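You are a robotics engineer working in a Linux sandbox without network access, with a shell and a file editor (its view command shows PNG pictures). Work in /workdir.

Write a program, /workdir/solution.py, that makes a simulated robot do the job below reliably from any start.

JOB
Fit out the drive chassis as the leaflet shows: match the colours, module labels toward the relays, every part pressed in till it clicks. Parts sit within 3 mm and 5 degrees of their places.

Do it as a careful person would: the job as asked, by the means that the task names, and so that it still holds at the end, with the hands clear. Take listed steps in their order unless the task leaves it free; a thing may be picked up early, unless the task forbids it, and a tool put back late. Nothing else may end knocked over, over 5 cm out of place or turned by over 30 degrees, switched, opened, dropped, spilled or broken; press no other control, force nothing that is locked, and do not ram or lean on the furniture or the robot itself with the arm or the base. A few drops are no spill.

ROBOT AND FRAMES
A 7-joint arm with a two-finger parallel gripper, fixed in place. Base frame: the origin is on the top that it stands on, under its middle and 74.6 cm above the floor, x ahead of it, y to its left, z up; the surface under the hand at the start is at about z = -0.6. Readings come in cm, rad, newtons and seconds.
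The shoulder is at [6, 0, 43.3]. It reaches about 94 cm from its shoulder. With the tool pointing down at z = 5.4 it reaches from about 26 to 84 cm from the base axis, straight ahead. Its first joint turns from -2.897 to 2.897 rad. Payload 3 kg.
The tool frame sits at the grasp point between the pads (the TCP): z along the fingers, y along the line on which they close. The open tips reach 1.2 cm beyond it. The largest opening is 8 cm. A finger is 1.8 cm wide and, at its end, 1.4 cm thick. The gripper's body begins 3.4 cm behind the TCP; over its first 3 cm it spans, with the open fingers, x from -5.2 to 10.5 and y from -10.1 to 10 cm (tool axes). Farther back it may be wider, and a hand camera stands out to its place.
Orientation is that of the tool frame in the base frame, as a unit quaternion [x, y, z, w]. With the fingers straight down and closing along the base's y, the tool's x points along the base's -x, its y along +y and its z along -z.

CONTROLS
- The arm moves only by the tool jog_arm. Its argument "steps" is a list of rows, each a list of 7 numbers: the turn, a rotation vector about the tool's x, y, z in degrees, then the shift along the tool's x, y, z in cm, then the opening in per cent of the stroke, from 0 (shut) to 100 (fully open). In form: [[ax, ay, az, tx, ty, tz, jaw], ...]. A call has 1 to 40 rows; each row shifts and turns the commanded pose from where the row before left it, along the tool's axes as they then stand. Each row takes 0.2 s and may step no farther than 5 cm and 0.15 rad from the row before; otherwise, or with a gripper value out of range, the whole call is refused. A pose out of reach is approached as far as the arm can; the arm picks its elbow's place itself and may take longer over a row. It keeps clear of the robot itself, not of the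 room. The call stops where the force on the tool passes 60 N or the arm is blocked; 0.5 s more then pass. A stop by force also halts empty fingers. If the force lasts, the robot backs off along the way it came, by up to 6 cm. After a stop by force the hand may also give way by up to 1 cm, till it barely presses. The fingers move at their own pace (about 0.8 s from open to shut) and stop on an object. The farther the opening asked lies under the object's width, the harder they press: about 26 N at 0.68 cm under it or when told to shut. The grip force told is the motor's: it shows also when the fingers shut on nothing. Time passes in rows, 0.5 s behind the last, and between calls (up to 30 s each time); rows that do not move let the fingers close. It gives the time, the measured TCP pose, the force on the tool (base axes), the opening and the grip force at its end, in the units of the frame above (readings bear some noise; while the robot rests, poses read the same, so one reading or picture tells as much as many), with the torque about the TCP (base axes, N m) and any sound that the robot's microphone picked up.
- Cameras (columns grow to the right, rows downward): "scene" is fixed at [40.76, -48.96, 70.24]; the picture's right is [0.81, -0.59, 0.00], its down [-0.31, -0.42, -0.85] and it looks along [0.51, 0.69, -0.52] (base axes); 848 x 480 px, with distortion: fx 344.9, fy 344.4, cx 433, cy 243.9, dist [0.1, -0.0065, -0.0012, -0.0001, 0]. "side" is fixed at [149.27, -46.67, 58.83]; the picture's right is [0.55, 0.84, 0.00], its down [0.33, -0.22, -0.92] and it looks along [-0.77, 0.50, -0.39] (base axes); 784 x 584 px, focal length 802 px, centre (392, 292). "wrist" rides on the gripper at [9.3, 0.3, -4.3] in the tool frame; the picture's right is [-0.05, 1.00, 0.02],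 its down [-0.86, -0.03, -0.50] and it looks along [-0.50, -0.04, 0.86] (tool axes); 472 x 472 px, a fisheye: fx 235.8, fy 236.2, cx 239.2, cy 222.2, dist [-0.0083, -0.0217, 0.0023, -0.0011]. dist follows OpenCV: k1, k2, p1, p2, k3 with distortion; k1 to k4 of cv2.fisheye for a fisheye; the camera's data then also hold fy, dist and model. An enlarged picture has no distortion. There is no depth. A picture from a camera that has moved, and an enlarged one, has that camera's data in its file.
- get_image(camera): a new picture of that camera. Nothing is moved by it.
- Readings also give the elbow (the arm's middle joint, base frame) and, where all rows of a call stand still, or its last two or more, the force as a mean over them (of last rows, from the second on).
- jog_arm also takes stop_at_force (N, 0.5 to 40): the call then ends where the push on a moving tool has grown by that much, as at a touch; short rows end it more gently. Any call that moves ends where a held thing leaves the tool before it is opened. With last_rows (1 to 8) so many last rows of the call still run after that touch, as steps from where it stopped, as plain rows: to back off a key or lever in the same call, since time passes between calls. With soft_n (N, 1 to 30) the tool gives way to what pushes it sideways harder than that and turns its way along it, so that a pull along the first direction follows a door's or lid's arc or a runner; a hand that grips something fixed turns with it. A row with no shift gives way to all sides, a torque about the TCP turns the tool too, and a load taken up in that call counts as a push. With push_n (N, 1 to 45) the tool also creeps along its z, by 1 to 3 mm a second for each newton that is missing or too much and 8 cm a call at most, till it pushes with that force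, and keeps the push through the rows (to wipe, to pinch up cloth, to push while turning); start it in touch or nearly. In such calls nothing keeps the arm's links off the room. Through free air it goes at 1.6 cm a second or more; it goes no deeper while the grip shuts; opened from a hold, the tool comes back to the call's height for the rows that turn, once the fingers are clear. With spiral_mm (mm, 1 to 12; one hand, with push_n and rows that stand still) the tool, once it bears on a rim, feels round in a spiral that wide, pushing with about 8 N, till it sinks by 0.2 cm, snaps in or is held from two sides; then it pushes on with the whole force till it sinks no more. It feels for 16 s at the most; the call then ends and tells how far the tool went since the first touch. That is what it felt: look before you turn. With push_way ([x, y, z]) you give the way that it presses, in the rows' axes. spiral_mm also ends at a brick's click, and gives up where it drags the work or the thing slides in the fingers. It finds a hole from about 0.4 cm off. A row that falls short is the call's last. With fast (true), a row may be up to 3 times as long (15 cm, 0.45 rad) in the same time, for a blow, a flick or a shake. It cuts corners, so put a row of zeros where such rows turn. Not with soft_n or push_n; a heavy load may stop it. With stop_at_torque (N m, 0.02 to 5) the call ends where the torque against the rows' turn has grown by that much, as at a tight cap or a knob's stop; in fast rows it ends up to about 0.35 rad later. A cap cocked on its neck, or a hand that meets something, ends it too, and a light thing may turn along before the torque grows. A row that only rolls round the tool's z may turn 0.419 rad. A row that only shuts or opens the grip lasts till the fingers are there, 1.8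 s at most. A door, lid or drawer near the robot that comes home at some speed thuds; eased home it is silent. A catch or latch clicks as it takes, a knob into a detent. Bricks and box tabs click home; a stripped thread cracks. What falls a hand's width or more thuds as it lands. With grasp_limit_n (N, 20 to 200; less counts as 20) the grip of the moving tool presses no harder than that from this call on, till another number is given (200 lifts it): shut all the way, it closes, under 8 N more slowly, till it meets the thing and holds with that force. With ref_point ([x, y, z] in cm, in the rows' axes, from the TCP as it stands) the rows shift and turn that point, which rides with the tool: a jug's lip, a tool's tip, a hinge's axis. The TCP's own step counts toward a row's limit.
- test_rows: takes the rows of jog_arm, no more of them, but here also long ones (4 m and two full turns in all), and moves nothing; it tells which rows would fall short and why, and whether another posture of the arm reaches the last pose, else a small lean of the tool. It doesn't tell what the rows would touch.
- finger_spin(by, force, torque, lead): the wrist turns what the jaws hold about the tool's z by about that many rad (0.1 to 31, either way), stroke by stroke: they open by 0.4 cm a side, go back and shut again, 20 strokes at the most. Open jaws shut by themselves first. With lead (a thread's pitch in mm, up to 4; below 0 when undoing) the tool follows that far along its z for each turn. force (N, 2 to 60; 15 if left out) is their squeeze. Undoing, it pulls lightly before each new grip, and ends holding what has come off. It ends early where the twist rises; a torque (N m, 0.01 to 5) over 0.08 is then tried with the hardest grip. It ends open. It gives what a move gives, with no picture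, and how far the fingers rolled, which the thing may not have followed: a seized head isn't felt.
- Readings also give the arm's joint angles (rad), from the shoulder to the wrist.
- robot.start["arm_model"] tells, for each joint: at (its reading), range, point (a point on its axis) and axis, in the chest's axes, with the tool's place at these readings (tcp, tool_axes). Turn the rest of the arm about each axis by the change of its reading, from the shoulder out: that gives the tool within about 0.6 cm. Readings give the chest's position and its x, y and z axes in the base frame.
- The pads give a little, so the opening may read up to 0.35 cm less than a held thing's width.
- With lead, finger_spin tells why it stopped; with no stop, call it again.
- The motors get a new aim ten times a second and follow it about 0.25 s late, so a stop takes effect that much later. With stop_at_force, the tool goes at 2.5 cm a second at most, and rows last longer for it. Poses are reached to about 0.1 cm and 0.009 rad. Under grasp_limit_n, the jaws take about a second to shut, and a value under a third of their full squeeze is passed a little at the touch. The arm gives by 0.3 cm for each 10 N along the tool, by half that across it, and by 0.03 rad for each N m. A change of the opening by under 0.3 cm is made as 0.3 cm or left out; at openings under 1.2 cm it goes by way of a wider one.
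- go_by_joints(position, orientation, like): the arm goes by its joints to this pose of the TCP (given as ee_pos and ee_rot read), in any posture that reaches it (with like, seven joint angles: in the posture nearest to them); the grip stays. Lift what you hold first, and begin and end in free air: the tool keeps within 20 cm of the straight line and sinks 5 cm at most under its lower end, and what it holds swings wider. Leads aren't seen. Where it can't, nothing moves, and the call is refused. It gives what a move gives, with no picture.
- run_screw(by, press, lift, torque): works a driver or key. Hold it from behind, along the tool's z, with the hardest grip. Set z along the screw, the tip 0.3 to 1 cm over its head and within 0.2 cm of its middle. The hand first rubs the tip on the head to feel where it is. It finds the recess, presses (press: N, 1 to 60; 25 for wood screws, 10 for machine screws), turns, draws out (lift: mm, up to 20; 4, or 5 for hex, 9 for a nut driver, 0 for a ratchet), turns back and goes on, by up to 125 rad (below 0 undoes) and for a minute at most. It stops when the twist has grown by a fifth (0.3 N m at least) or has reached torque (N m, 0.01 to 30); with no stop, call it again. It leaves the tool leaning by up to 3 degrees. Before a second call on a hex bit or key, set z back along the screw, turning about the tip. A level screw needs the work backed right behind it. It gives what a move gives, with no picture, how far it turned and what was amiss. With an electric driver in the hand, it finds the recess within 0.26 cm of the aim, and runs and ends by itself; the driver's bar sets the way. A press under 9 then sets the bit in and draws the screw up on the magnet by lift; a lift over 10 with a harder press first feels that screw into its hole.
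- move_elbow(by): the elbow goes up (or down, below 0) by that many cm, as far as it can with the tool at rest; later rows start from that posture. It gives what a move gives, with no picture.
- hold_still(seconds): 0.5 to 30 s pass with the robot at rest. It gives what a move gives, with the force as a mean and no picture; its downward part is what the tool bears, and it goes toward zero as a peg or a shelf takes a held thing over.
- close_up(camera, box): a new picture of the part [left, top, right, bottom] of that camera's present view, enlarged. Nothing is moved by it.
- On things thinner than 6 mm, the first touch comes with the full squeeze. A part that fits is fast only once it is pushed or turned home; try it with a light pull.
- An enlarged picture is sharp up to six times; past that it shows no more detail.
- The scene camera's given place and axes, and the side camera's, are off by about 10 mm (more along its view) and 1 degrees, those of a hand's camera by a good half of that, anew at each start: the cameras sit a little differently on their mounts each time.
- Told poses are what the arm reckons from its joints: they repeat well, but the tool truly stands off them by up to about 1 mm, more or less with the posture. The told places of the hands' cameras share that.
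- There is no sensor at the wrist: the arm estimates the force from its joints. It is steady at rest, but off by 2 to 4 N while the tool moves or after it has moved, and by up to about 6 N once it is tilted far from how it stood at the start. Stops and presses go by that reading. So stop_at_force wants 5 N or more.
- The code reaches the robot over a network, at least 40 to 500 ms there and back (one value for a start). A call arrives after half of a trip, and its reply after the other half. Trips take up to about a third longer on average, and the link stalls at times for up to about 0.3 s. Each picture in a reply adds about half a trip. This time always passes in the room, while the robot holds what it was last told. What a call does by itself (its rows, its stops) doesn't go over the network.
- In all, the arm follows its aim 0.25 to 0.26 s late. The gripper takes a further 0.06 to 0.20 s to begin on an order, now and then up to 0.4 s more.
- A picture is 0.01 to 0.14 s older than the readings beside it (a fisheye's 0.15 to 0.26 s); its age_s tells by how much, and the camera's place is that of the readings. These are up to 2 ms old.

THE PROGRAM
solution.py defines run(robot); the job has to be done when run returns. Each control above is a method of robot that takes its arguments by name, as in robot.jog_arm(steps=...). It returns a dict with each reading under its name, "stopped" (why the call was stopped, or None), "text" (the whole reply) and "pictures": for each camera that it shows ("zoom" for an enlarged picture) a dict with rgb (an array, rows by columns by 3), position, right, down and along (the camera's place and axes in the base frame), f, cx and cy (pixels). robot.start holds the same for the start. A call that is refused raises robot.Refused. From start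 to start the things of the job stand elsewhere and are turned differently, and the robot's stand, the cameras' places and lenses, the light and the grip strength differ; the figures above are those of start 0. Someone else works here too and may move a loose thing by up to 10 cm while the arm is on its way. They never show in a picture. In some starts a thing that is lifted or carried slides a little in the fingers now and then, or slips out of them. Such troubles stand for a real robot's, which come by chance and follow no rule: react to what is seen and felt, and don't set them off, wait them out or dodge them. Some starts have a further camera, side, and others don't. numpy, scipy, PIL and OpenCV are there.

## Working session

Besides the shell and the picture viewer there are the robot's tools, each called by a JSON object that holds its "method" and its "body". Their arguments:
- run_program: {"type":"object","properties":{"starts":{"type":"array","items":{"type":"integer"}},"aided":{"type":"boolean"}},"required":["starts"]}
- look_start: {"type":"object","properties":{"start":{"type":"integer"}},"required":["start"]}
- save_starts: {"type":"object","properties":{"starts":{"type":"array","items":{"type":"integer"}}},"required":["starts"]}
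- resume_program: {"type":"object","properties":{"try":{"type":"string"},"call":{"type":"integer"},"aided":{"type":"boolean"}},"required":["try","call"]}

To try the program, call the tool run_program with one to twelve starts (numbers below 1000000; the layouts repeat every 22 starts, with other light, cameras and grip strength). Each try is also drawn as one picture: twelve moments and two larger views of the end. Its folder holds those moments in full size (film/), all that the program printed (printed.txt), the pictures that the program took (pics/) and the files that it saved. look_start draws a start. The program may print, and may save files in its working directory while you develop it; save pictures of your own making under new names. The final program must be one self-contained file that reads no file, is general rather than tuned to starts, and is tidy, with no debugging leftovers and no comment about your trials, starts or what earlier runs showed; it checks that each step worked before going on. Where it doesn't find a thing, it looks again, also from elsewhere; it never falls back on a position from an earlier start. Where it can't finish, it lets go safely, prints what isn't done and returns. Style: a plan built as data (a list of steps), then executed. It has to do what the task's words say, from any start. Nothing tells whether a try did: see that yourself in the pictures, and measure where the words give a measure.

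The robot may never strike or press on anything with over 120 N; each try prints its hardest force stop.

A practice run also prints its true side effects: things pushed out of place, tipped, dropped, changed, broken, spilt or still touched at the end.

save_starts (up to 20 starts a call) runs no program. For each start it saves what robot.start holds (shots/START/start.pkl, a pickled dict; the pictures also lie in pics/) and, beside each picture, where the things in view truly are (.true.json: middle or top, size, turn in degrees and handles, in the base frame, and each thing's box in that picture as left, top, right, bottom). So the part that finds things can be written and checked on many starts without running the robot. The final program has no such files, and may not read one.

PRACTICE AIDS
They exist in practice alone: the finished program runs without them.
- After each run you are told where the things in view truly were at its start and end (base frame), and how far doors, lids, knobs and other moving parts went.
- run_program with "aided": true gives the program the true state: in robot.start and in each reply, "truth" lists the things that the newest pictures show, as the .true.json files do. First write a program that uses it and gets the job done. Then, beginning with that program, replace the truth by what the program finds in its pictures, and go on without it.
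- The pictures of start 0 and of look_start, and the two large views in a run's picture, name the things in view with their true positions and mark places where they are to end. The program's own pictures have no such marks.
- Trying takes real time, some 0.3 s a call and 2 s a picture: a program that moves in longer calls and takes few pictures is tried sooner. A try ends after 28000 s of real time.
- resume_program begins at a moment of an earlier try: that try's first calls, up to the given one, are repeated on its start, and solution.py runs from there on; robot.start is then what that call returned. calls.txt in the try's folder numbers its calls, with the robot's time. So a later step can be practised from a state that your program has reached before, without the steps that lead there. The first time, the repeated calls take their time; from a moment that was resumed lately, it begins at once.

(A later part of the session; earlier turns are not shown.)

{"method": "run_program", "body": {"starts": [283,265,266,267,268,269,270,271,272,273,274,275]}}

```text
start 283: the program ran to its end; ended at 2725 s after 1690 calls; force stops 0; side effects: none; picture: runs/032_start283/film.png
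truly, at the start (base frame, cm): drive chassis middle [52.5, 30.8, 1.9], turned -127.0 degrees; white power module middle [80.3, 43.1, 3.2], turned -118.0 degrees; orange drive module middle [70.8, 44.2, 3.8], turned -120.0 degrees; yellow drive module middle [48.0, 51.1, 1.0], turned 4.0 degrees; teal drive module middle [60.4, 50.1, 3.8], turned -120.0 degrees; white terminal plug middle [24.0, 15.2, 0.5], turned -35.0 degrees; orange terminal plug middle [33.8, 25.0, 0.5], turned -154.0 degrees; yellow terminal plug middle [35.9, 10.5, 2.2], turned -111.0 degrees; teal terminal plug middle [30.3, 28.3, 0.5], turned 173.0 degrees; plug-in relay middle [45.3, 19.3, 0.8], turned -29.0 degrees; plug-in relay middle [33.6, 5.1, 2.9], turned 67.0 degrees; plug-in relay middle [47.2, -4.6, 0.8], turned 51.0 degrees; red flat fuse middle [43.2, -6.9, 0.2], turned 73.0 degrees; blue flat fuse middle [38.1, -5.1, 0.2], turned -113.0 degrees; clock battery middle [41.2, 2.9, 3.3], turned -19.0 degrees; drive chassis leaflet middle [70.0, 10.1, 13.0], turned -127.0 degrees
truly, at the end (base frame, cm): drive chassis middle [52.5, 30.8, 1.9], turned -127.0 degrees; white power module middle [81.6, 39.9, 1.0], turned -111.0 degrees; orange drive module middle [56.9, 30.8, 4.4], turned -127.0 degrees; yellow drive module middle [53.6, 26.5, 4.4], turned -127.0 degrees; teal drive module middle [50.3, 22.2, 4.4], turned -127.0 degrees; white terminal plug middle [24.0, 15.2, 0.5], turned -35.0 degrees; orange terminal plug middle [57.9, 30.0, 7.9], turned -127.0 degrees; yellow terminal plug middle [54.6, 25.7, 7.9], turned -128.0 degrees; teal terminal plug middle [51.3, 21.4, 7.9], turned -127.0 degrees; plug-in relay middle [49.1, 34.0, 3.4], turned 52.0 degrees; plug-in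 relay middle [54.0, 40.5, 3.4], turned -127.0 degrees; plug-in relay middle [51.6, 37.3, 3.4], turned -127.0 degrees; red flat fuse middle [46.9, 31.1, 2.9], turned -127.0 degrees; blue flat fuse middle [45.1, 28.8, 2.9], turned -127.0 degrees; clock battery middle [43.1, 26.2, 2.9], turned 173.0 degrees; drive chassis leaflet middle [70.0, 10.1, 13.0], turned -127.0 degrees
truly, parts that move: returns mailer tuck flap turns from 90 (shut) to 0 (open) degrees: -0 at the start, -0 to -0 on the way, -0 at the end
orange module: the held thing left the tool; the commanded pose is now the measured one
orange module: it can't be made out in the fingers
white module: there is no way to take it
white module: there is no way to take it
white module: there is no way to take it
white module: there is no way to take it
white module: there is no way to take it
white module: there is no way to take it
white module: there is no way to take it
white module: there is no way to take it
white module: there is no way to take it
white module: there is no way to take it
white module: there is no way to take it
orange module: stopped in row 6: the held thing left the tool; the commanded pose is now the measured one
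orange module: it slipped out
relay K2: the held thing left the tool; the commanded pose is now the measured one
white module: there is no way to take it
white module: there is no way to take it
white module: there is no way to take it
white module: there is no way to take it
white module: there is no way to take it
white module: there is no way to take it
white module: there is no way to take it
white module: there is no way to take it
white module: there is no way to take it
white module: there is no way to take it
white module: there is no way to take it
Not done: white module, white plug

start 265: the program ran to its end; ended at 1403 s after 1023 calls; force stops 0; side effects: none; picture: runs/032_start265/film.png
truly, at the start (base frame, cm): drive chassis middle [56.5, 22.2, 1.7], turned 154.0 degrees; white power module middle [43.9, -12.8, 0.7], turned 134.0 degrees; orange drive module middle [70.2, 4.9, 2.4], turned -80.0 degrees; yellow drive module middle [67.0, -11.2, 3.5], turned 101.0 degrees; teal drive module middle [41.3, -4.5, 0.7], turned 120.0 degrees; white terminal plug middle [63.0, 52.1, 0.2], turned -141.0 degrees; orange terminal plug middle [55.4, 54.0, 1.9], turned 99.0 degrees; yellow terminal plug middle [49.7, 46.8, 1.9], turned -77.0 degrees; teal terminal plug middle [65.2, 45.0, 0.2], turned 129.0 degrees; plug-in relay middle [51.1, 41.2, 2.6], turned -77.0 degrees; plug-in relay middle [48.4, 52.4, 2.6], turned -77.0 degrees; plug-in relay middle [37.7, 32.7, 0.5], turned 178.0 degrees; red flat fuse middle [33.0, 56.1, -0.1], turned -62.0 degrees; blue flat fuse middle [42.1, 44.0, 2.0], turned -77.0 degrees; clock battery middle [38.0, 53.1, 3.0], turned -34.0 degrees; drive chassis leaflet middle [25.5, 16.3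, 12.7], turned 105.0 degrees
truly, at the end (base frame, cm): drive chassis middle [56.5, 22.2, 1.7], turned 154.0 degrees; white power module middle [62.2, 15.6, 4.1], turned 154.0 degrees; orange drive module middle [57.4, 17.9, 4.1], turned 154.0 degrees; yellow drive module middle [52.6, 20.3, 4.1], turned 154.0 degrees; teal drive module middle [47.8, 22.6, 4.1], turned 154.0 degrees; white terminal plug middle [61.7, 14.5, 7.6], turned -25.0 degrees; orange terminal plug middle [56.9, 16.9, 7.6], turned -26.0 degrees; yellow terminal plug middle [52.1, 19.2, 7.6], turned -26.0 degrees; teal terminal plug middle [47.2, 21.5, 7.6], turned -26.0 degrees; plug-in relay middle [62.7, 24.3, 3.1], turned -26.0 degrees; plug-in relay middle [59.0, 26.1, 3.1], turned -26.0 degrees; plug-in relay middle [66.2, 22.6, 3.1], turned -26.0 degrees; red flat fuse middle [55.8, 27.7, 2.7], turned 154.0 degrees; blue flat fuse middle [53.2, 28.9, 2.6], turned -26.0 degrees; clock battery middle [50.2, 30.3, 2.6], turned 16.0 degrees; chassis module board middle [60.4, -8.4, 0.4], turned 101.0 degrees
battery: it has moved
All parts are in.

start 266: the program ran to its end; ended at 1944 s after 1252 calls; force stops 0; side effects: none; picture: runs/032_start266/film.png
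truly, at the start (base frame, cm): drive chassis middle [36.3, 42.3, 1.7], turned 46.0 degrees; white power module middle [55.9, 6.3, 0.7], turned -176.0 degrees; orange drive module middle [63.4, 37.3, 0.7], turned -173.0 degrees; yellow drive module middle [68.9, 17.5, 0.7], turned -33.0 degrees; teal drive module middle [34.1, 19.0, 0.7], turned 16.0 degrees; white terminal plug middle [37.1, 69.8, 0.2], turned -64.0 degrees; orange terminal plug middle [32.0, 70.1, 0.2], turned 38.0 degrees; yellow terminal plug middle [19.4, 62.8, 2.0], turned 39.0 degrees; teal terminal plug middle [28.4, 74.0, 0.2], turned 129.0 degrees; plug-in relay middle [24.0, 66.5, 2.7], turned -140.0 degrees; plug-in relay middle [14.8, 59.0, 2.7], turned 39.0 degrees; plug-in relay middle [13.5, 47.8, 0.5], turned -78.0 degrees; red flat fuse middle [3.1, 61.9, -0.1], turned -50.0 degrees; blue flat fuse middle [25.6, 56.9, 2.0], turned 39.0 degrees; clock battery middle [17.6, 51.3, 3.1], turned -146.0 degrees
truly, at the end (base frame, cm): drive chassis middle [36.3, 42.3, 1.7], turned 46.0 degrees; white power module middle [27.9, 38.8, 4.2], turned 46.0 degrees; orange drive module middle [31.8, 42.8, 4.2], turned 46.0 degrees; yellow drive module middle [35.7, 46.8, 4.2], turned 46.0 degrees; teal drive module middle [39.6, 50.8, 4.2], turned 46.0 degrees; white terminal plug middle [27.0, 39.7, 7.8], turned 46.0 degrees; orange terminal plug middle [30.9, 43.7, 7.8], turned 46.0 degrees; yellow terminal plug middle [34.7, 47.7, 7.9], turned 46.0 degrees; teal terminal plug middle [38.7, 51.6, 7.8], turned 46.0 degrees; plug-in relay middle [36.4, 35.5, 3.2], turned -134.0 degrees; plug-in relay middle [39.3, 38.5, 3.3], turned 45.0 degrees; plug-in relay middle [33.5, 32.6, 3.3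], turned 46.0 degrees; red flat fuse middle [41.9, 41.3, 2.7], turned -134.0 degrees; blue flat fuse middle [44.1, 43.4, 2.7], turned 46.0 degrees; clock battery middle [46.4, 45.8, 2.8], turned 159.0 degrees
orange module: it doesn't lie where it did
All parts are in.

start 267: the program ran to its end; ended at 1637 s after 1270 calls; force stops 0; side effects: none; picture: runs/032_start267/film.png
truly, at the start (base frame, cm): drive chassis middle [34.3, 43.7, 1.3], turned 133.0 degrees; white power module middle [50.5, 28.0, 3.1], turned 137.0 degrees; orange drive module middle [48.4, 14.0, 3.1], turned 137.0 degrees; yellow drive module middle [55.2, 40.9, 0.4], turned -35.0 degrees; teal drive module middle [42.6, 19.4, 3.1], turned 137.0 degrees; white terminal plug middle [33.9, 61.4, -0.1], turned 42.0 degrees; orange terminal plug middle [29.1, 65.0, -0.1], turned -74.0 degrees; yellow terminal plug middle [16.8, 59.9, 1.6], turned 137.0 degrees; teal terminal plug middle [25.8, 60.6, 1.6], turned -47.0 degrees; plug-in relay middle [20.6, 55.7, 2.3], turned -47.0 degrees; plug-in relay middle [6.8, 66.5, 0.2], turned 21.0 degrees; plug-in relay middle [13.1, 42.1, 0.2], turned 156.0 degrees; red flat fuse middle [9.6, 43.6, -0.4], turned -71.0 degrees; blue flat fuse middle [-1.6, 57.8, -0.4], turned 55.0 degrees; clock battery middle [8.4, 59.6, 2.7], turned 54.0 degrees; chassis module board middle [49.5, 21.0, 0.1], turned 137.0 degrees
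truly, at the end (base frame, cm): drive chassis middle [34.3, 43.6, 1.3], turned 132.0 degrees; white power module middle [37.2, 35.5, 3.7], turned 133.0 degrees; orange drive module middle [33.6, 39.4, 3.7], turned 132.0 degrees; yellow drive module middle [30.0, 43.3, 3.7], turned 132.0 degrees; teal drive module middle [26.5, 47.2, 3.7], turned 132.0 degrees; white terminal plug middle [36.2, 34.6, 7.2], turned -47.0 degrees; orange terminal plug middle [32.7, 38.6, 7.2], turned 133.0 degrees; yellow terminal plug middle [29.1, 42.5, 7.2], turned 132.0 degrees; teal terminal plug middle [25.6, 46.4, 7.2], turned -47.0 degrees; plug-in relay middle [40.7, 43.3, 2.8], turned -48.0 degrees; plug-in relay middle [43.4, 40.4, 2.8], turned -48.0 degrees; plug-in relay middle [38.1, 46.3, 2.8], turned 132.0 degrees; red flat fuse middle [35.7, 48.9, 2.3], turned 133.0 degrees; blue flat fuse middle [33.7, 51.0, 2.3], turned 133.0 degrees; clock battery middle [31.5, 53.4, 2.3], turned 113.0 degrees
battery: it has slid too far in the fingers
All parts are in.

start 268: the program ran to its end; ended at 6407 s after 4599 calls; force stops 0; side effects: none; picture: runs/032_start268/film.png
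truly, at the start (base frame, cm): drive chassis middle [52.6, 19.7, 1.3], turned 111.0 degrees; white power module middle [47.5, -21.6, 0.3], turned -100.0 degrees; orange drive module middle [59.3, -18.7, 0.3], turned -106.0 degrees; yellow drive module middle [69.7, 3.5, 0.3], turned -135.0 degrees; teal drive module middle [39.4, 4.9, 0.9], turned 121.0 degrees; white terminal plug middle [54.9, 36.4, -0.2], turned -92.0 degrees; orange terminal plug middle [60.6, 49.4, -0.2], turned -122.0 degrees; yellow terminal plug middle [49.0, 32.9, -0.2], turned 4.0 degrees; teal terminal plug middle [58.8, 44.5, -0.2], turned -166.0 degrees; plug-in relay middle [46.9, 40.4, 2.2], turned -79.0 degrees; plug-in relay middle [40.5, 56.7, 0.1], turned -148.0 degrees; plug-in relay middle [38.3, 32.6, 0.1], turned 177.0 degrees; red flat fuse middle [28.7, 51.0, -0.5], turned 30.0 degrees; blue flat fuse middle [31.1, 40.1, -0.5], turned -74.0 degrees; clock battery middle [38.6, 51.1, 2.6], turned 118.0 degrees; chassis module board middle [54.3, -4.3, 0.0], turned 101.0 degrees
truly, at the end (base frame, cm): drive chassis middle [52.6, 19.7, 1.3], turned 111.0 degrees; white power module middle [52.3, 11.0, 3.7], turned 111.0 degrees; orange drive module middle [51.1, -24.5, 0.3], turned -70.0 degrees; yellow drive module middle [48.4, 21.0, 3.7], turned 111.0 degrees; teal drive module middle [46.6, 26.1, 3.7], turned 111.0 degrees; white terminal plug middle [51.1, 10.5, 7.2], turned -70.0 degrees; orange terminal plug middle [60.6, 49.4, -0.2], turned -122.0 degrees; yellow terminal plug middle [47.2, 20.6, 7.2], turned 111.0 degrees; teal terminal plug middle [45.4, 25.6, 7.2], turned 111.0 degrees; plug-in relay middle [58.6, 17.0, 2.7], turned -69.0 degrees; plug-in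 relay middle [57.2, 20.8, 2.7], turned 111.0 degrees; plug-in relay middle [60.0, 13.2, 2.7], turned -69.0 degrees; red flat fuse middle [55.9, 24.2, 2.2], turned 110.0 degrees; blue flat fuse middle [54.9, 26.9, 2.2], turned 111.0 degrees; clock battery middle [53.7, 30.0, 2.2], turned -43.0 degrees
white module: it can't be made out in the fingers
orange module: the held thing left the tool; the commanded pose is now the measured one
orange module: it wasn't found
orange module: it wasn't found
orange module: it wasn't found
orange module: it wasn't found
white plug: it has moved
white plug: it wasn't found
white plug: it wasn't found
white plug: it wasn't found
white plug: it wasn't found
teal plug: the held thing left the tool; the commanded pose is now the measured one
relay K1: stopped in row 8: the held thing left the tool; the commanded pose is now the measured one
relay K1: it doesn't lie where it did
relay K3: stopped in row 5: the held thing left the tool; the commanded pose is now the measured one
battery: it has moved
battery: it has moved
battery: it has moved
battery: it has moved
battery: it has moved
battery: it has moved
battery: it has moved
orange module: it wasn't found
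orange module: it wasn't found
orange module: it wasn't found
orange module: it wasn't found
white plug: it wasn't found
white plug: it wasn't found
white plug: it wasn't found
white plug: it wasn't found
Not done: orange module, white plug, orange plug

start 269: the program ran to its end; ended at 2316 s after 1638 calls; force stops 1, the hardest at 67 N; side effects: none; picture: runs/032_start269/film.png
truly, at the start (base frame, cm): drive chassis middle [57.1, 26.4, 1.7], turned 22.0 degrees; white power module middle [37.5, -10.2, 0.7], turned 9.0 degrees; orange drive module middle [73.7, 8.3, 0.7], turned 99.0 degrees; yellow drive module middle [63.8, -4.1, 3.6], turned 102.0 degrees; teal drive module middle [49.4, -16.9, 1.6], turned 134.0 degrees; white terminal plug middle [60.0, 59.8, 0.2], turned -136.0 degrees; orange terminal plug middle [63.5, 52.2, 0.2], turned 71.0 degrees; yellow terminal plug middle [48.7, 47.4, 1.9], turned -78.0 degrees; teal terminal plug middle [67.0, 47.2, 0.2], turned -66.0 degrees; plug-in relay middle [49.9, 41.5, 2.7], turned -73.0 degrees; plug-in relay middle [47.5, 53.2, 2.7], turned -78.0 degrees; plug-in relay middle [41.7, 39.8, 2.7], turned -78.0 degrees; red flat fuse middle [30.5, 45.3, -0.1], turned -176.0 degrees; blue flat fuse middle [40.7, 44.7, 2.0], turned -78.0 degrees; clock battery middle [39.7, 50.7, 3.0], turned 23.0 degrees; drive chassis leaflet middle [25.3, 17.9, 12.6], turned 104.0 degrees
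truly, at the end (base frame, cm): drive chassis middle [57.2, 26.5, 1.7], turned 22.0 degrees; white power module middle [48.1, 26.6, 4.2], turned 22.0 degrees; orange drive module middle [53.2, 28.7, 4.2], turned 22.0 degrees; yellow drive module middle [58.4, 30.8, 4.2], turned 22.0 degrees; teal drive module middle [63.5, 33.0, 4.2], turned 23.0 degrees; white terminal plug middle [47.6, 27.8, 7.8], turned 22.0 degrees; orange terminal plug middle [52.7, 29.9, 7.8], turned 23.0 degrees; yellow terminal plug middle [57.9, 32.0, 7.8], turned 23.0 degrees; teal terminal plug middle [63.0, 34.1, 7.8], turned 23.0 degrees; plug-in relay middle [50.7, 18.6, 3.2], turned -157.0 degrees; plug-in relay middle [58.4, 21.8, 3.2], turned -157.0 degrees; plug-in relay middle [54.6, 20.2, 3.2], turned 22.0 degrees; red flat fuse middle [61.9, 23.3, 2.7], turned -157.0 degrees; blue flat fuse middle [64.7, 24.4, 2.7], turned 22.0 degrees; clock battery middle [67.8, 25.7, 2.7], turned 14.0 degrees
relay K2: it doesn't lie where it did
relay K3: it doesn't lie where it did
blue fuse: it doesn't lie where it did
All parts are in.

start 270: the program ran to its end; ended at 1988 s after 1359 calls; force stops 2, the hardest at 71 N; side effects: none; picture: runs/032_start270/film.png
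truly, at the start (base frame, cm): drive chassis middle [48.5, 33.2, 2.2], turned 116.0 degrees; white power module middle [57.0, 0.5, 4.0], turned 138.0 degrees; orange drive module middle [67.7, 21.7, 1.2], turned -51.0 degrees; yellow drive module middle [68.7, -3.0, 1.2], turned -90.0 degrees; teal drive module middle [48.6, -5.8, 1.2], turned -129.0 degrees; white terminal plug middle [40.5, 56.1, 2.4], turned 124.0 degrees; orange terminal plug middle [29.4, 63.3, 0.8], turned -163.0 degrees; yellow terminal plug middle [34.2, 52.5, 2.4], turned -60.0 degrees; teal terminal plug middle [50.4, 56.2, 0.8], turned -144.0 degrees; plug-in relay middle [37.1, 47.5, 3.2], turned 114.0 degrees; plug-in relay middle [31.4, 57.5, 3.2], turned -60.0 degrees; plug-in relay middle [23.7, 39.8, 1.0], turned -59.0 degrees; red flat fuse middle [13.2, 57.8, 0.5], turned -46.0 degrees; blue flat fuse middle [18.2, 47.9, 0.5], turned -145.0 degrees; clock battery middle [21.1, 54.1, 3.5], turned -75.0 degrees; drive chassis leaflet middle [21.4, 17.3, 13.2], turned 120.0 degrees
truly, at the end (base frame, cm): drive chassis middle [48.5, 33.2, 2.2], turned 116.0 degrees; white power module middle [48.9, 24.4, 4.6], turned 116.0 degrees; orange drive module middle [46.6, 29.3, 4.6], turned 116.0 degrees; yellow drive module middle [44.2, 34.1, 4.6], turned 116.0 degrees; teal drive module middle [41.8, 38.9, 4.6], turned 116.0 degrees; white terminal plug middle [47.8, 23.9, 8.1], turned 116.0 degrees; orange terminal plug middle [45.4, 28.7, 8.1], turned -64.0 degrees; yellow terminal plug middle [43.0, 33.5, 8.1], turned 116.0 degrees; teal terminal plug middle [40.7, 38.4, 8.1], turned -64.0 degrees; plug-in relay middle [52.9, 34.7, 3.6], turned -64.0 degrees; plug-in relay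 middle [54.6, 31.1, 3.7], turned -64.0 degrees; plug-in relay middle [56.4, 27.4, 3.6], turned 116.0 degrees; red flat fuse middle [51.3, 38.0, 3.2], turned -64.0 degrees; blue flat fuse middle [50.0, 40.6, 3.2], turned 116.0 degrees; clock battery middle [48.6, 43.5, 3.2], turned -50.0 degrees
orange module: it doesn't lie where it did
yellow module: the held thing left the tool; the commanded pose is now the measured one
teal plug: the held thing left the tool; the commanded pose is now the measured one
All parts are in.

start 271: the program ran to its end; ended at 1522 s after 1170 calls; force stops 0; side effects: none; picture: runs/032_start271/film.png
truly, at the start (base frame, cm): drive chassis middle [46.8, 37.7, 1.7], turned -144.0 degrees; white power module middle [46.9, 14.7, 3.5], turned 127.0 degrees; orange drive module middle [67.7, 26.6, 0.7], turned 103.0 degrees; yellow drive module middle [61.3, 15.6, 3.5], turned 127.0 degrees; teal drive module middle [51.8, 8.3, 3.5], turned 127.0 degrees; white terminal plug middle [41.8, 59.6, 0.2], turned -23.0 degrees; orange terminal plug middle [36.8, 68.9, 0.2], turned 140.0 degrees; yellow terminal plug middle [26.9, 56.6, 1.9], turned -55.0 degrees; teal terminal plug middle [38.6, 63.1, 0.2], turned -26.0 degrees; plug-in relay middle [30.3, 51.9, 2.6], turned -55.0 degrees; plug-in relay middle [18.9, 64.5, 0.5], turned -145.0 degrees; plug-in relay middle [23.6, 47.2, 2.6], turned 131.0 degrees; red flat fuse middle [8.9, 55.2, 0.0], turned 23.0 degrees; blue flat fuse middle [30.3, 44.4, 0.0], turned 32.0 degrees; clock battery middle [14.4, 57.1, 3.0], turned -117.0 degrees; drive chassis leaflet middle [21.2, 18.2, 12.7], turned 126.0 degrees
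truly, at the end (base frame, cm): drive chassis middle [46.8, 37.7, 1.7], turned -144.0 degrees; white power module middle [55.3, 39.6, 4.1], turned -144.0 degrees; orange drive module middle [51.0, 36.5, 4.1], turned -144.0 degrees; yellow drive module middle [46.6, 33.4, 4.1], turned -144.0 degrees; teal drive module middle [42.2, 30.3, 4.1], turned -144.0 degrees; white terminal plug middle [56.1, 38.6, 7.6], turned 36.0 degrees; orange terminal plug middle [51.7, 35.5, 7.6], turned 36.0 degrees; yellow terminal plug middle [47.4, 32.3, 7.6], turned 36.0 degrees; teal terminal plug middle [43.0, 29.3, 7.6], turned 36.0 degrees; plug-in relay middle [51.1, 46.5, 3.1], turned -144.0 degrees; plug-in relay middle [47.8, 44.2, 3.1], turned 36.0 degrees; plug-in relay middle [44.5, 41.8, 3.1], turned -144.0 degrees; red flat fuse middle [41.6, 39.7, 2.7], turned -144.0 degrees; blue flat fuse middle [39.2, 38.0, 2.6], turned -144.0 degrees; clock battery middle [36.6, 36.1, 2.6], turned 35.0 degrees
All parts are in.

start 272: the program ran to its end; ended at 1830 s after 1130 calls; force stops 1, the hardest at 116 N; side effects: none; picture: runs/032_start272/film.png
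truly, at the start (base frame, cm): drive chassis middle [58.7, 5.7, 1.9], turned 176.0 degrees; white power module middle [41.0, -17.9, 3.7], turned 70.0 degrees; orange drive module middle [54.9, -14.3, 3.7], turned 70.0 degrees; yellow drive module middle [67.2, -17.6, 0.9], turned 57.0 degrees; teal drive module middle [34.7, -25.1, 2.7], turned -109.0 degrees; white terminal plug middle [74.3, 18.6, 0.5], turned 83.0 degrees; orange terminal plug middle [78.0, 30.3, 0.5], turned -101.0 degrees; yellow terminal plug middle [63.1, 33.1, 2.1], turned -102.0 degrees; teal terminal plug middle [61.7, 19.9, 0.5], turned 58.0 degrees; plug-in relay middle [62.0, 27.5, 2.9], turned -102.0 degrees; plug-in relay middle [64.3, 38.8, 2.9], turned 73.0 degrees; plug-in relay middle [45.2, 25.4, 0.7], turned -80.0 degrees; red flat fuse middle [45.6, 29.1, 0.2], turned -90.0 degrees; blue flat fuse middle [73.7, 47.8, 0.2], turned 46.0 degrees; clock battery middle [57.5, 42.6, 3.2], turned 124.0 degrees; drive chassis leaflet middle [29.4, 12.7, 12.9], turned 78.0 degrees
truly, at the end (base frame, cm): drive chassis middle [58.7, 5.7, 1.9], turned 176.0 degrees; white power module middle [66.5, 1.6, 4.3], turned 176.0 degrees; orange drive module middle [61.1, 2.1, 4.3], turned 176.0 degrees; yellow drive module middle [55.8, 2.5, 4.3], turned 176.0 degrees; teal drive module middle [50.4, 2.8, 4.3], turned 176.0 degrees; white terminal plug middle [66.4, 0.4, 7.8], turned 177.0 degrees; orange terminal plug middle [61.0, 0.8, 7.8], turned 176.0 degrees; yellow terminal plug middle [55.7, 1.2, 7.8], turned -3.0 degrees; teal terminal plug middle [50.3, 1.6, 7.8], turned 176.0 degrees; plug-in relay middle [59.6, 10.3, 3.4], turned -4.0 degrees; plug-in relay middle [67.7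, 9.7, 3.4], turned 176.0 degrees; plug-in relay middle [63.7, 10.0, 3.3], turned -4.0 degrees; red flat fuse middle [56.0, 10.6, 2.9], turned 176.0 degrees; blue flat fuse middle [53.1, 10.8, 2.9], turned 175.0 degrees; clock battery middle [49.8, 11.0, 2.9], turned 55.0 degrees; chassis module board middle [47.9, -16.1, 0.6], turned 70.0 degrees
All parts are in.

start 273: the program ran to its end; ended at 1849 s after 1115 calls; force stops 1, the hardest at 60 N; side effects: none; picture: runs/032_start273/film.png
truly, at the start (base frame, cm): drive chassis middle [37.0, 47.0, 1.6], turned 133.0 degrees; white power module middle [46.6, 25.6, 3.5], turned 127.0 degrees; orange drive module middle [56.3, 32.7, 3.5], turned 127.0 degrees; yellow drive module middle [50.9, 39.6, 2.4], turned -49.0 degrees; teal drive module middle [51.5, 19.0, 3.5], turned 127.0 degrees; white terminal plug middle [28.3, 71.9, 0.2], turned 65.0 degrees; orange terminal plug middle [24.7, 76.3, 0.2], turned 91.0 degrees; yellow terminal plug middle [15.2, 62.0, 1.9], turned -39.0 degrees; teal terminal plug middle [24.3, 64.0, 1.9], turned -39.0 degrees; plug-in relay middle [24.6, 54.4, 0.4], turned 8.0 degrees; plug-in relay middle [10.7, 65.6, 2.6], turned -39.0 degrees; plug-in relay middle [14.6, 51.9, 2.6], turned -39.0 degrees; red flat fuse middle [7.4, 57.7, 1.9], turned 142.0 degrees; blue flat fuse middle [1.2, 53.1, -0.1], turned -28.0 degrees; clock battery middle [4.9, 59.2, 2.9], turned -73.0 degrees; drive chassis leaflet middle [15.5, 26.1, 12.6], turned 140.0 degrees
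truly, at the end (base frame, cm): drive chassis middle [37.0, 47.0, 1.6], turned 133.0 degrees; white power module middle [40.0, 38.7, 4.0], turned 133.0 degrees; orange drive module middle [36.3, 42.6, 4.0], turned 133.0 degrees; yellow drive module middle [32.6, 46.6, 4.0], turned 133.0 degrees; teal drive module middle [28.9, 50.6, 4.0], turned 133.0 degrees; white terminal plug middle [39.1, 37.8, 7.6], turned 134.0 degrees; orange terminal plug middle [35.4, 41.8, 7.6], turned -47.0 degrees; yellow terminal plug middle [31.7, 45.8, 7.6], turned -47.0 degrees; teal terminal plug middle [28.1, 49.8, 7.7], turned -47.0 degrees; plug-in relay middle [40.8, 49.8, 3.1], turned 133.0 degrees; plug-in relay middle [46.3, 43.7, 3.1], turned 133.0 degrees; plug-in relay middle [43.6, 46.8, 3.1], turned -47.0 degrees; red flat fuse middle [38.3, 52.5, 2.6], turned 133.0 degrees; blue flat fuse middle [36.4, 54.6, 2.6], turned 133.0 degrees; clock battery middle [34.1, 57.0, 2.6], turned 93.0 degrees
battery: it doesn't lie where it did
All parts are in.

start 274: the program ran to its end; ended at 2252 s after 1561 calls; force stops 1, the hardest at 60 N; side effects: none; picture: runs/032_start274/film.png
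truly, at the start (base frame, cm): drive chassis middle [56.8, 9.5, 2.1], turned 95.0 degrees; white power module middle [47.4, -31.9, 1.1], turned 110.0 degrees; orange drive module middle [69.0, -10.7, 1.1], turned -82.0 degrees; yellow drive module middle [59.3, -19.6, 4.0], turned 94.0 degrees; teal drive module middle [36.4, -22.3, 1.1], turned -11.0 degrees; white terminal plug middle [67.5, 33.7, 0.6], turned 78.0 degrees; orange terminal plug middle [59.4, 46.6, 0.6], turned 47.0 degrees; yellow terminal plug middle [51.8, 46.3, 0.6], turned -87.0 degrees; teal terminal plug middle [66.2, 37.6, 0.6], turned 72.0 degrees; plug-in relay middle [51.8, 28.0, 3.1], turned -86.0 degrees; plug-in relay middle [51.0, 39.9, 3.1], turned -86.0 degrees; plug-in relay middle [36.1, 44.7, 0.9], turned 36.0 degrees; red flat fuse middle [42.8, 48.5, 0.3], turned -17.0 degrees; blue flat fuse middle [42.0, 38.5, 2.3], turned 121.0 degrees; clock battery middle [44.5, 40.6, 3.5], turned -7.0 degrees; drive chassis leaflet middle [24.2, 14.7, 13.1], turned 96.0 degrees
truly, at the end (base frame, cm): drive chassis middle [56.8, 9.5, 2.1], turned 95.0 degrees; white power module middle [54.0, 0.9, 4.6], turned 95.0 degrees; orange drive module middle [53.5, 6.4, 4.6], turned 95.0 degrees; yellow drive module middle [53.0, 12.0, 4.6], turned 95.0 degrees; teal drive module middle [52.5, 17.5, 4.6], turned 95.0 degrees; white terminal plug middle [52.7, 0.7, 8.3], turned -85.0 degrees; orange terminal plug middle [52.2, 6.3, 8.3], turned -85.0 degrees; yellow terminal plug middle [51.7, 11.9, 8.3], turned -85.0 degrees; teal terminal plug middle [51.1, 17.4, 8.3], turned -85.0 degrees; plug-in relay middle [62.0, 5.2, 3.6], turned -84.0 degrees; plug-in relay middle [61.6, 9.4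, 3.6], turned 95.0 degrees; plug-in relay middle [62.4, 1.0, 3.6], turned 96.0 degrees; red flat fuse middle [61.2, 13.1, 3.1], turned 95.0 degrees; blue flat fuse middle [61.0, 16.1, 3.1], turned -85.0 degrees; clock battery middle [60.7, 19.5, 3.1], turned -3.0 degrees; chassis module board middle [52.8, -15.8, 0.8], turned 94.0 degrees
orange module: it doesn't lie where it did
blue fuse: it doesn't lie where it did
blue fuse: the fingers met something
blue fuse: it doesn't lie where it did
blue fuse: the fingers met something
All parts are in.

start 275: the program ran to its end; ended at 2232 s after 1648 calls; force stops 1, the hardest at 60 N; side effects: none; picture: runs/032_start275/film.png
truly, at the start (base frame, cm): drive chassis middle [46.9, 36.6, 1.5], turned 111.0 degrees; white power module middle [58.6, 2.9, 3.3], turned 133.0 degrees; orange drive module middle [67.2, 26.1, 2.2], turned 17.0 degrees; yellow drive module middle [67.3, 11.2, 3.3], turned 133.0 degrees; teal drive module middle [51.2, -4.2, 0.5], turned 68.0 degrees; white terminal plug middle [35.0, 70.7, 0.0], turned -128.0 degrees; orange terminal plug middle [46.4, 61.3, 0.0], turned -88.0 degrees; yellow terminal plug middle [36.3, 48.0, 0.0], turned -71.0 degrees; teal terminal plug middle [42.9, 65.6, 0.0], turned 103.0 degrees; plug-in relay middle [19.3, 65.2, 0.3], turned -155.0 degrees; plug-in relay middle [25.3, 61.8, 2.4], turned -54.0 degrees; plug-in relay middle [12.2, 60.0, 0.3], turned 32.0 degrees; red flat fuse middle [13.7, 47.4, -0.3], turned 109.0 degrees; blue flat fuse middle [22.8, 39.5, -0.3], turned 137.0 degrees; clock battery middle [17.0, 59.7, 2.8], turned -107.0 degrees; chassis module board middle [60.1, 10.0, 0.2], turned 133.0 degrees
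truly, at the end (base frame, cm): drive chassis middle [46.9, 36.6, 1.5], turned 111.0 degrees; white power module middle [46.5, 27.8, 3.9], turned 110.0 degrees; orange drive module middle [44.6, 32.9, 3.9], turned 110.0 degrees; yellow drive module middle [42.8, 38.0, 3.9], turned 111.0 degrees; teal drive module middle [40.8, 43.0, 3.9], turned 110.0 degrees; white terminal plug middle [45.4, 27.4, 7.4], turned 110.0 degrees; orange terminal plug middle [43.5, 32.5, 7.4], turned -70.0 degrees; yellow terminal plug middle [41.6, 37.5, 7.4], turned -69.0 degrees; teal terminal plug middle [39.7, 42.6, 7.4], turned -69.0 degrees; plug-in relay middle [52.9, 33.9, 2.9], turned 110.0 degrees; plug-in relay middle [51.5, 37.7, 2.9], turned -70.0 degrees; plug-in relay middle [54.3, 30.1, 3.0], turned 110.0 degrees; red flat fuse middle [50.2, 41.2, 2.4], turned 111.0 degrees; blue flat fuse middle [49.2, 43.9, 2.4], turned 110.0 degrees; clock battery middle [48.0, 46.9, 2.4], turned -159.0 degrees
battery: it has slid too far in the fingers
battery: it has moved
battery: it has slid too far in the fingers
battery: it has slid too far in the fingers
All parts are in.
```

```bash
cd /workdir; cmp solution.py dev/final_032.py && echo same; wc solution.py dev/src/*; ls runs | tail -15; cat runs/032_start268/printed.txt; ls runs/032_start268; ls runs/032_start268/pics | wc -l
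```

```text
same
  2448  14893 124650 solution.py
   244   1334  10126 dev/src/10_geometry.py
   128    827   6322 dev/src/20_shapes.py
   149    848   6912 dev/src/30_view.py
   296   1672  14252 dev/src/40_arm.py
   182   1167   9333 dev/src/50_fixtures.py
   142    898   7113 dev/src/60_parts.py
   397   2580  22440 dev/src/70_scene.py
   419   2935  24700 dev/src/80_planning.py
   369   2043  18308 dev/src/85_handling.py
   122    589   5144 dev/src/90_job.py
  4896  29786 249300 total
031_start255
031_start257
031_start261
032_start265
032_start266
032_start267
032_start268
032_start269
032_start270
032_start271
032_start272
032_start273
032_start274
032_start275
032_start283
white module: it can't be made out in the fingers
orange module: the held thing left the tool; the commanded pose is now the measured one
orange module: it wasn't found
orange module: it wasn't found
orange module: it wasn't found
orange module: it wasn't found
white plug: it has moved
white plug: it wasn't found
white plug: it wasn't found
white plug: it wasn't found
white plug: it wasn't found
teal plug: the held thing left the tool; the commanded pose is now the measured one
relay K1: stopped in row 8: the held thing left the tool; the commanded pose is now the measured one
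relay K1: it doesn't lie where it did
relay K3: stopped in row 5: the held thing left the tool; the commanded pose is now the measured one
battery: it has moved
battery: it has moved
battery: it has moved
battery: it has moved
battery: it has moved
battery: it has moved
battery: it has moved
orange module: it wasn't found
orange module: it wasn't found
orange module: it wasn't found
orange module: it wasn't found
white plug: it wasn't found
white plug: it wasn't found
white plug: it wasn't found
white plug: it wasn't found
Not done: orange module, white plug, orange plug
calls.txt
film
film.png
pics
printed.txt
solution.py
3130
```

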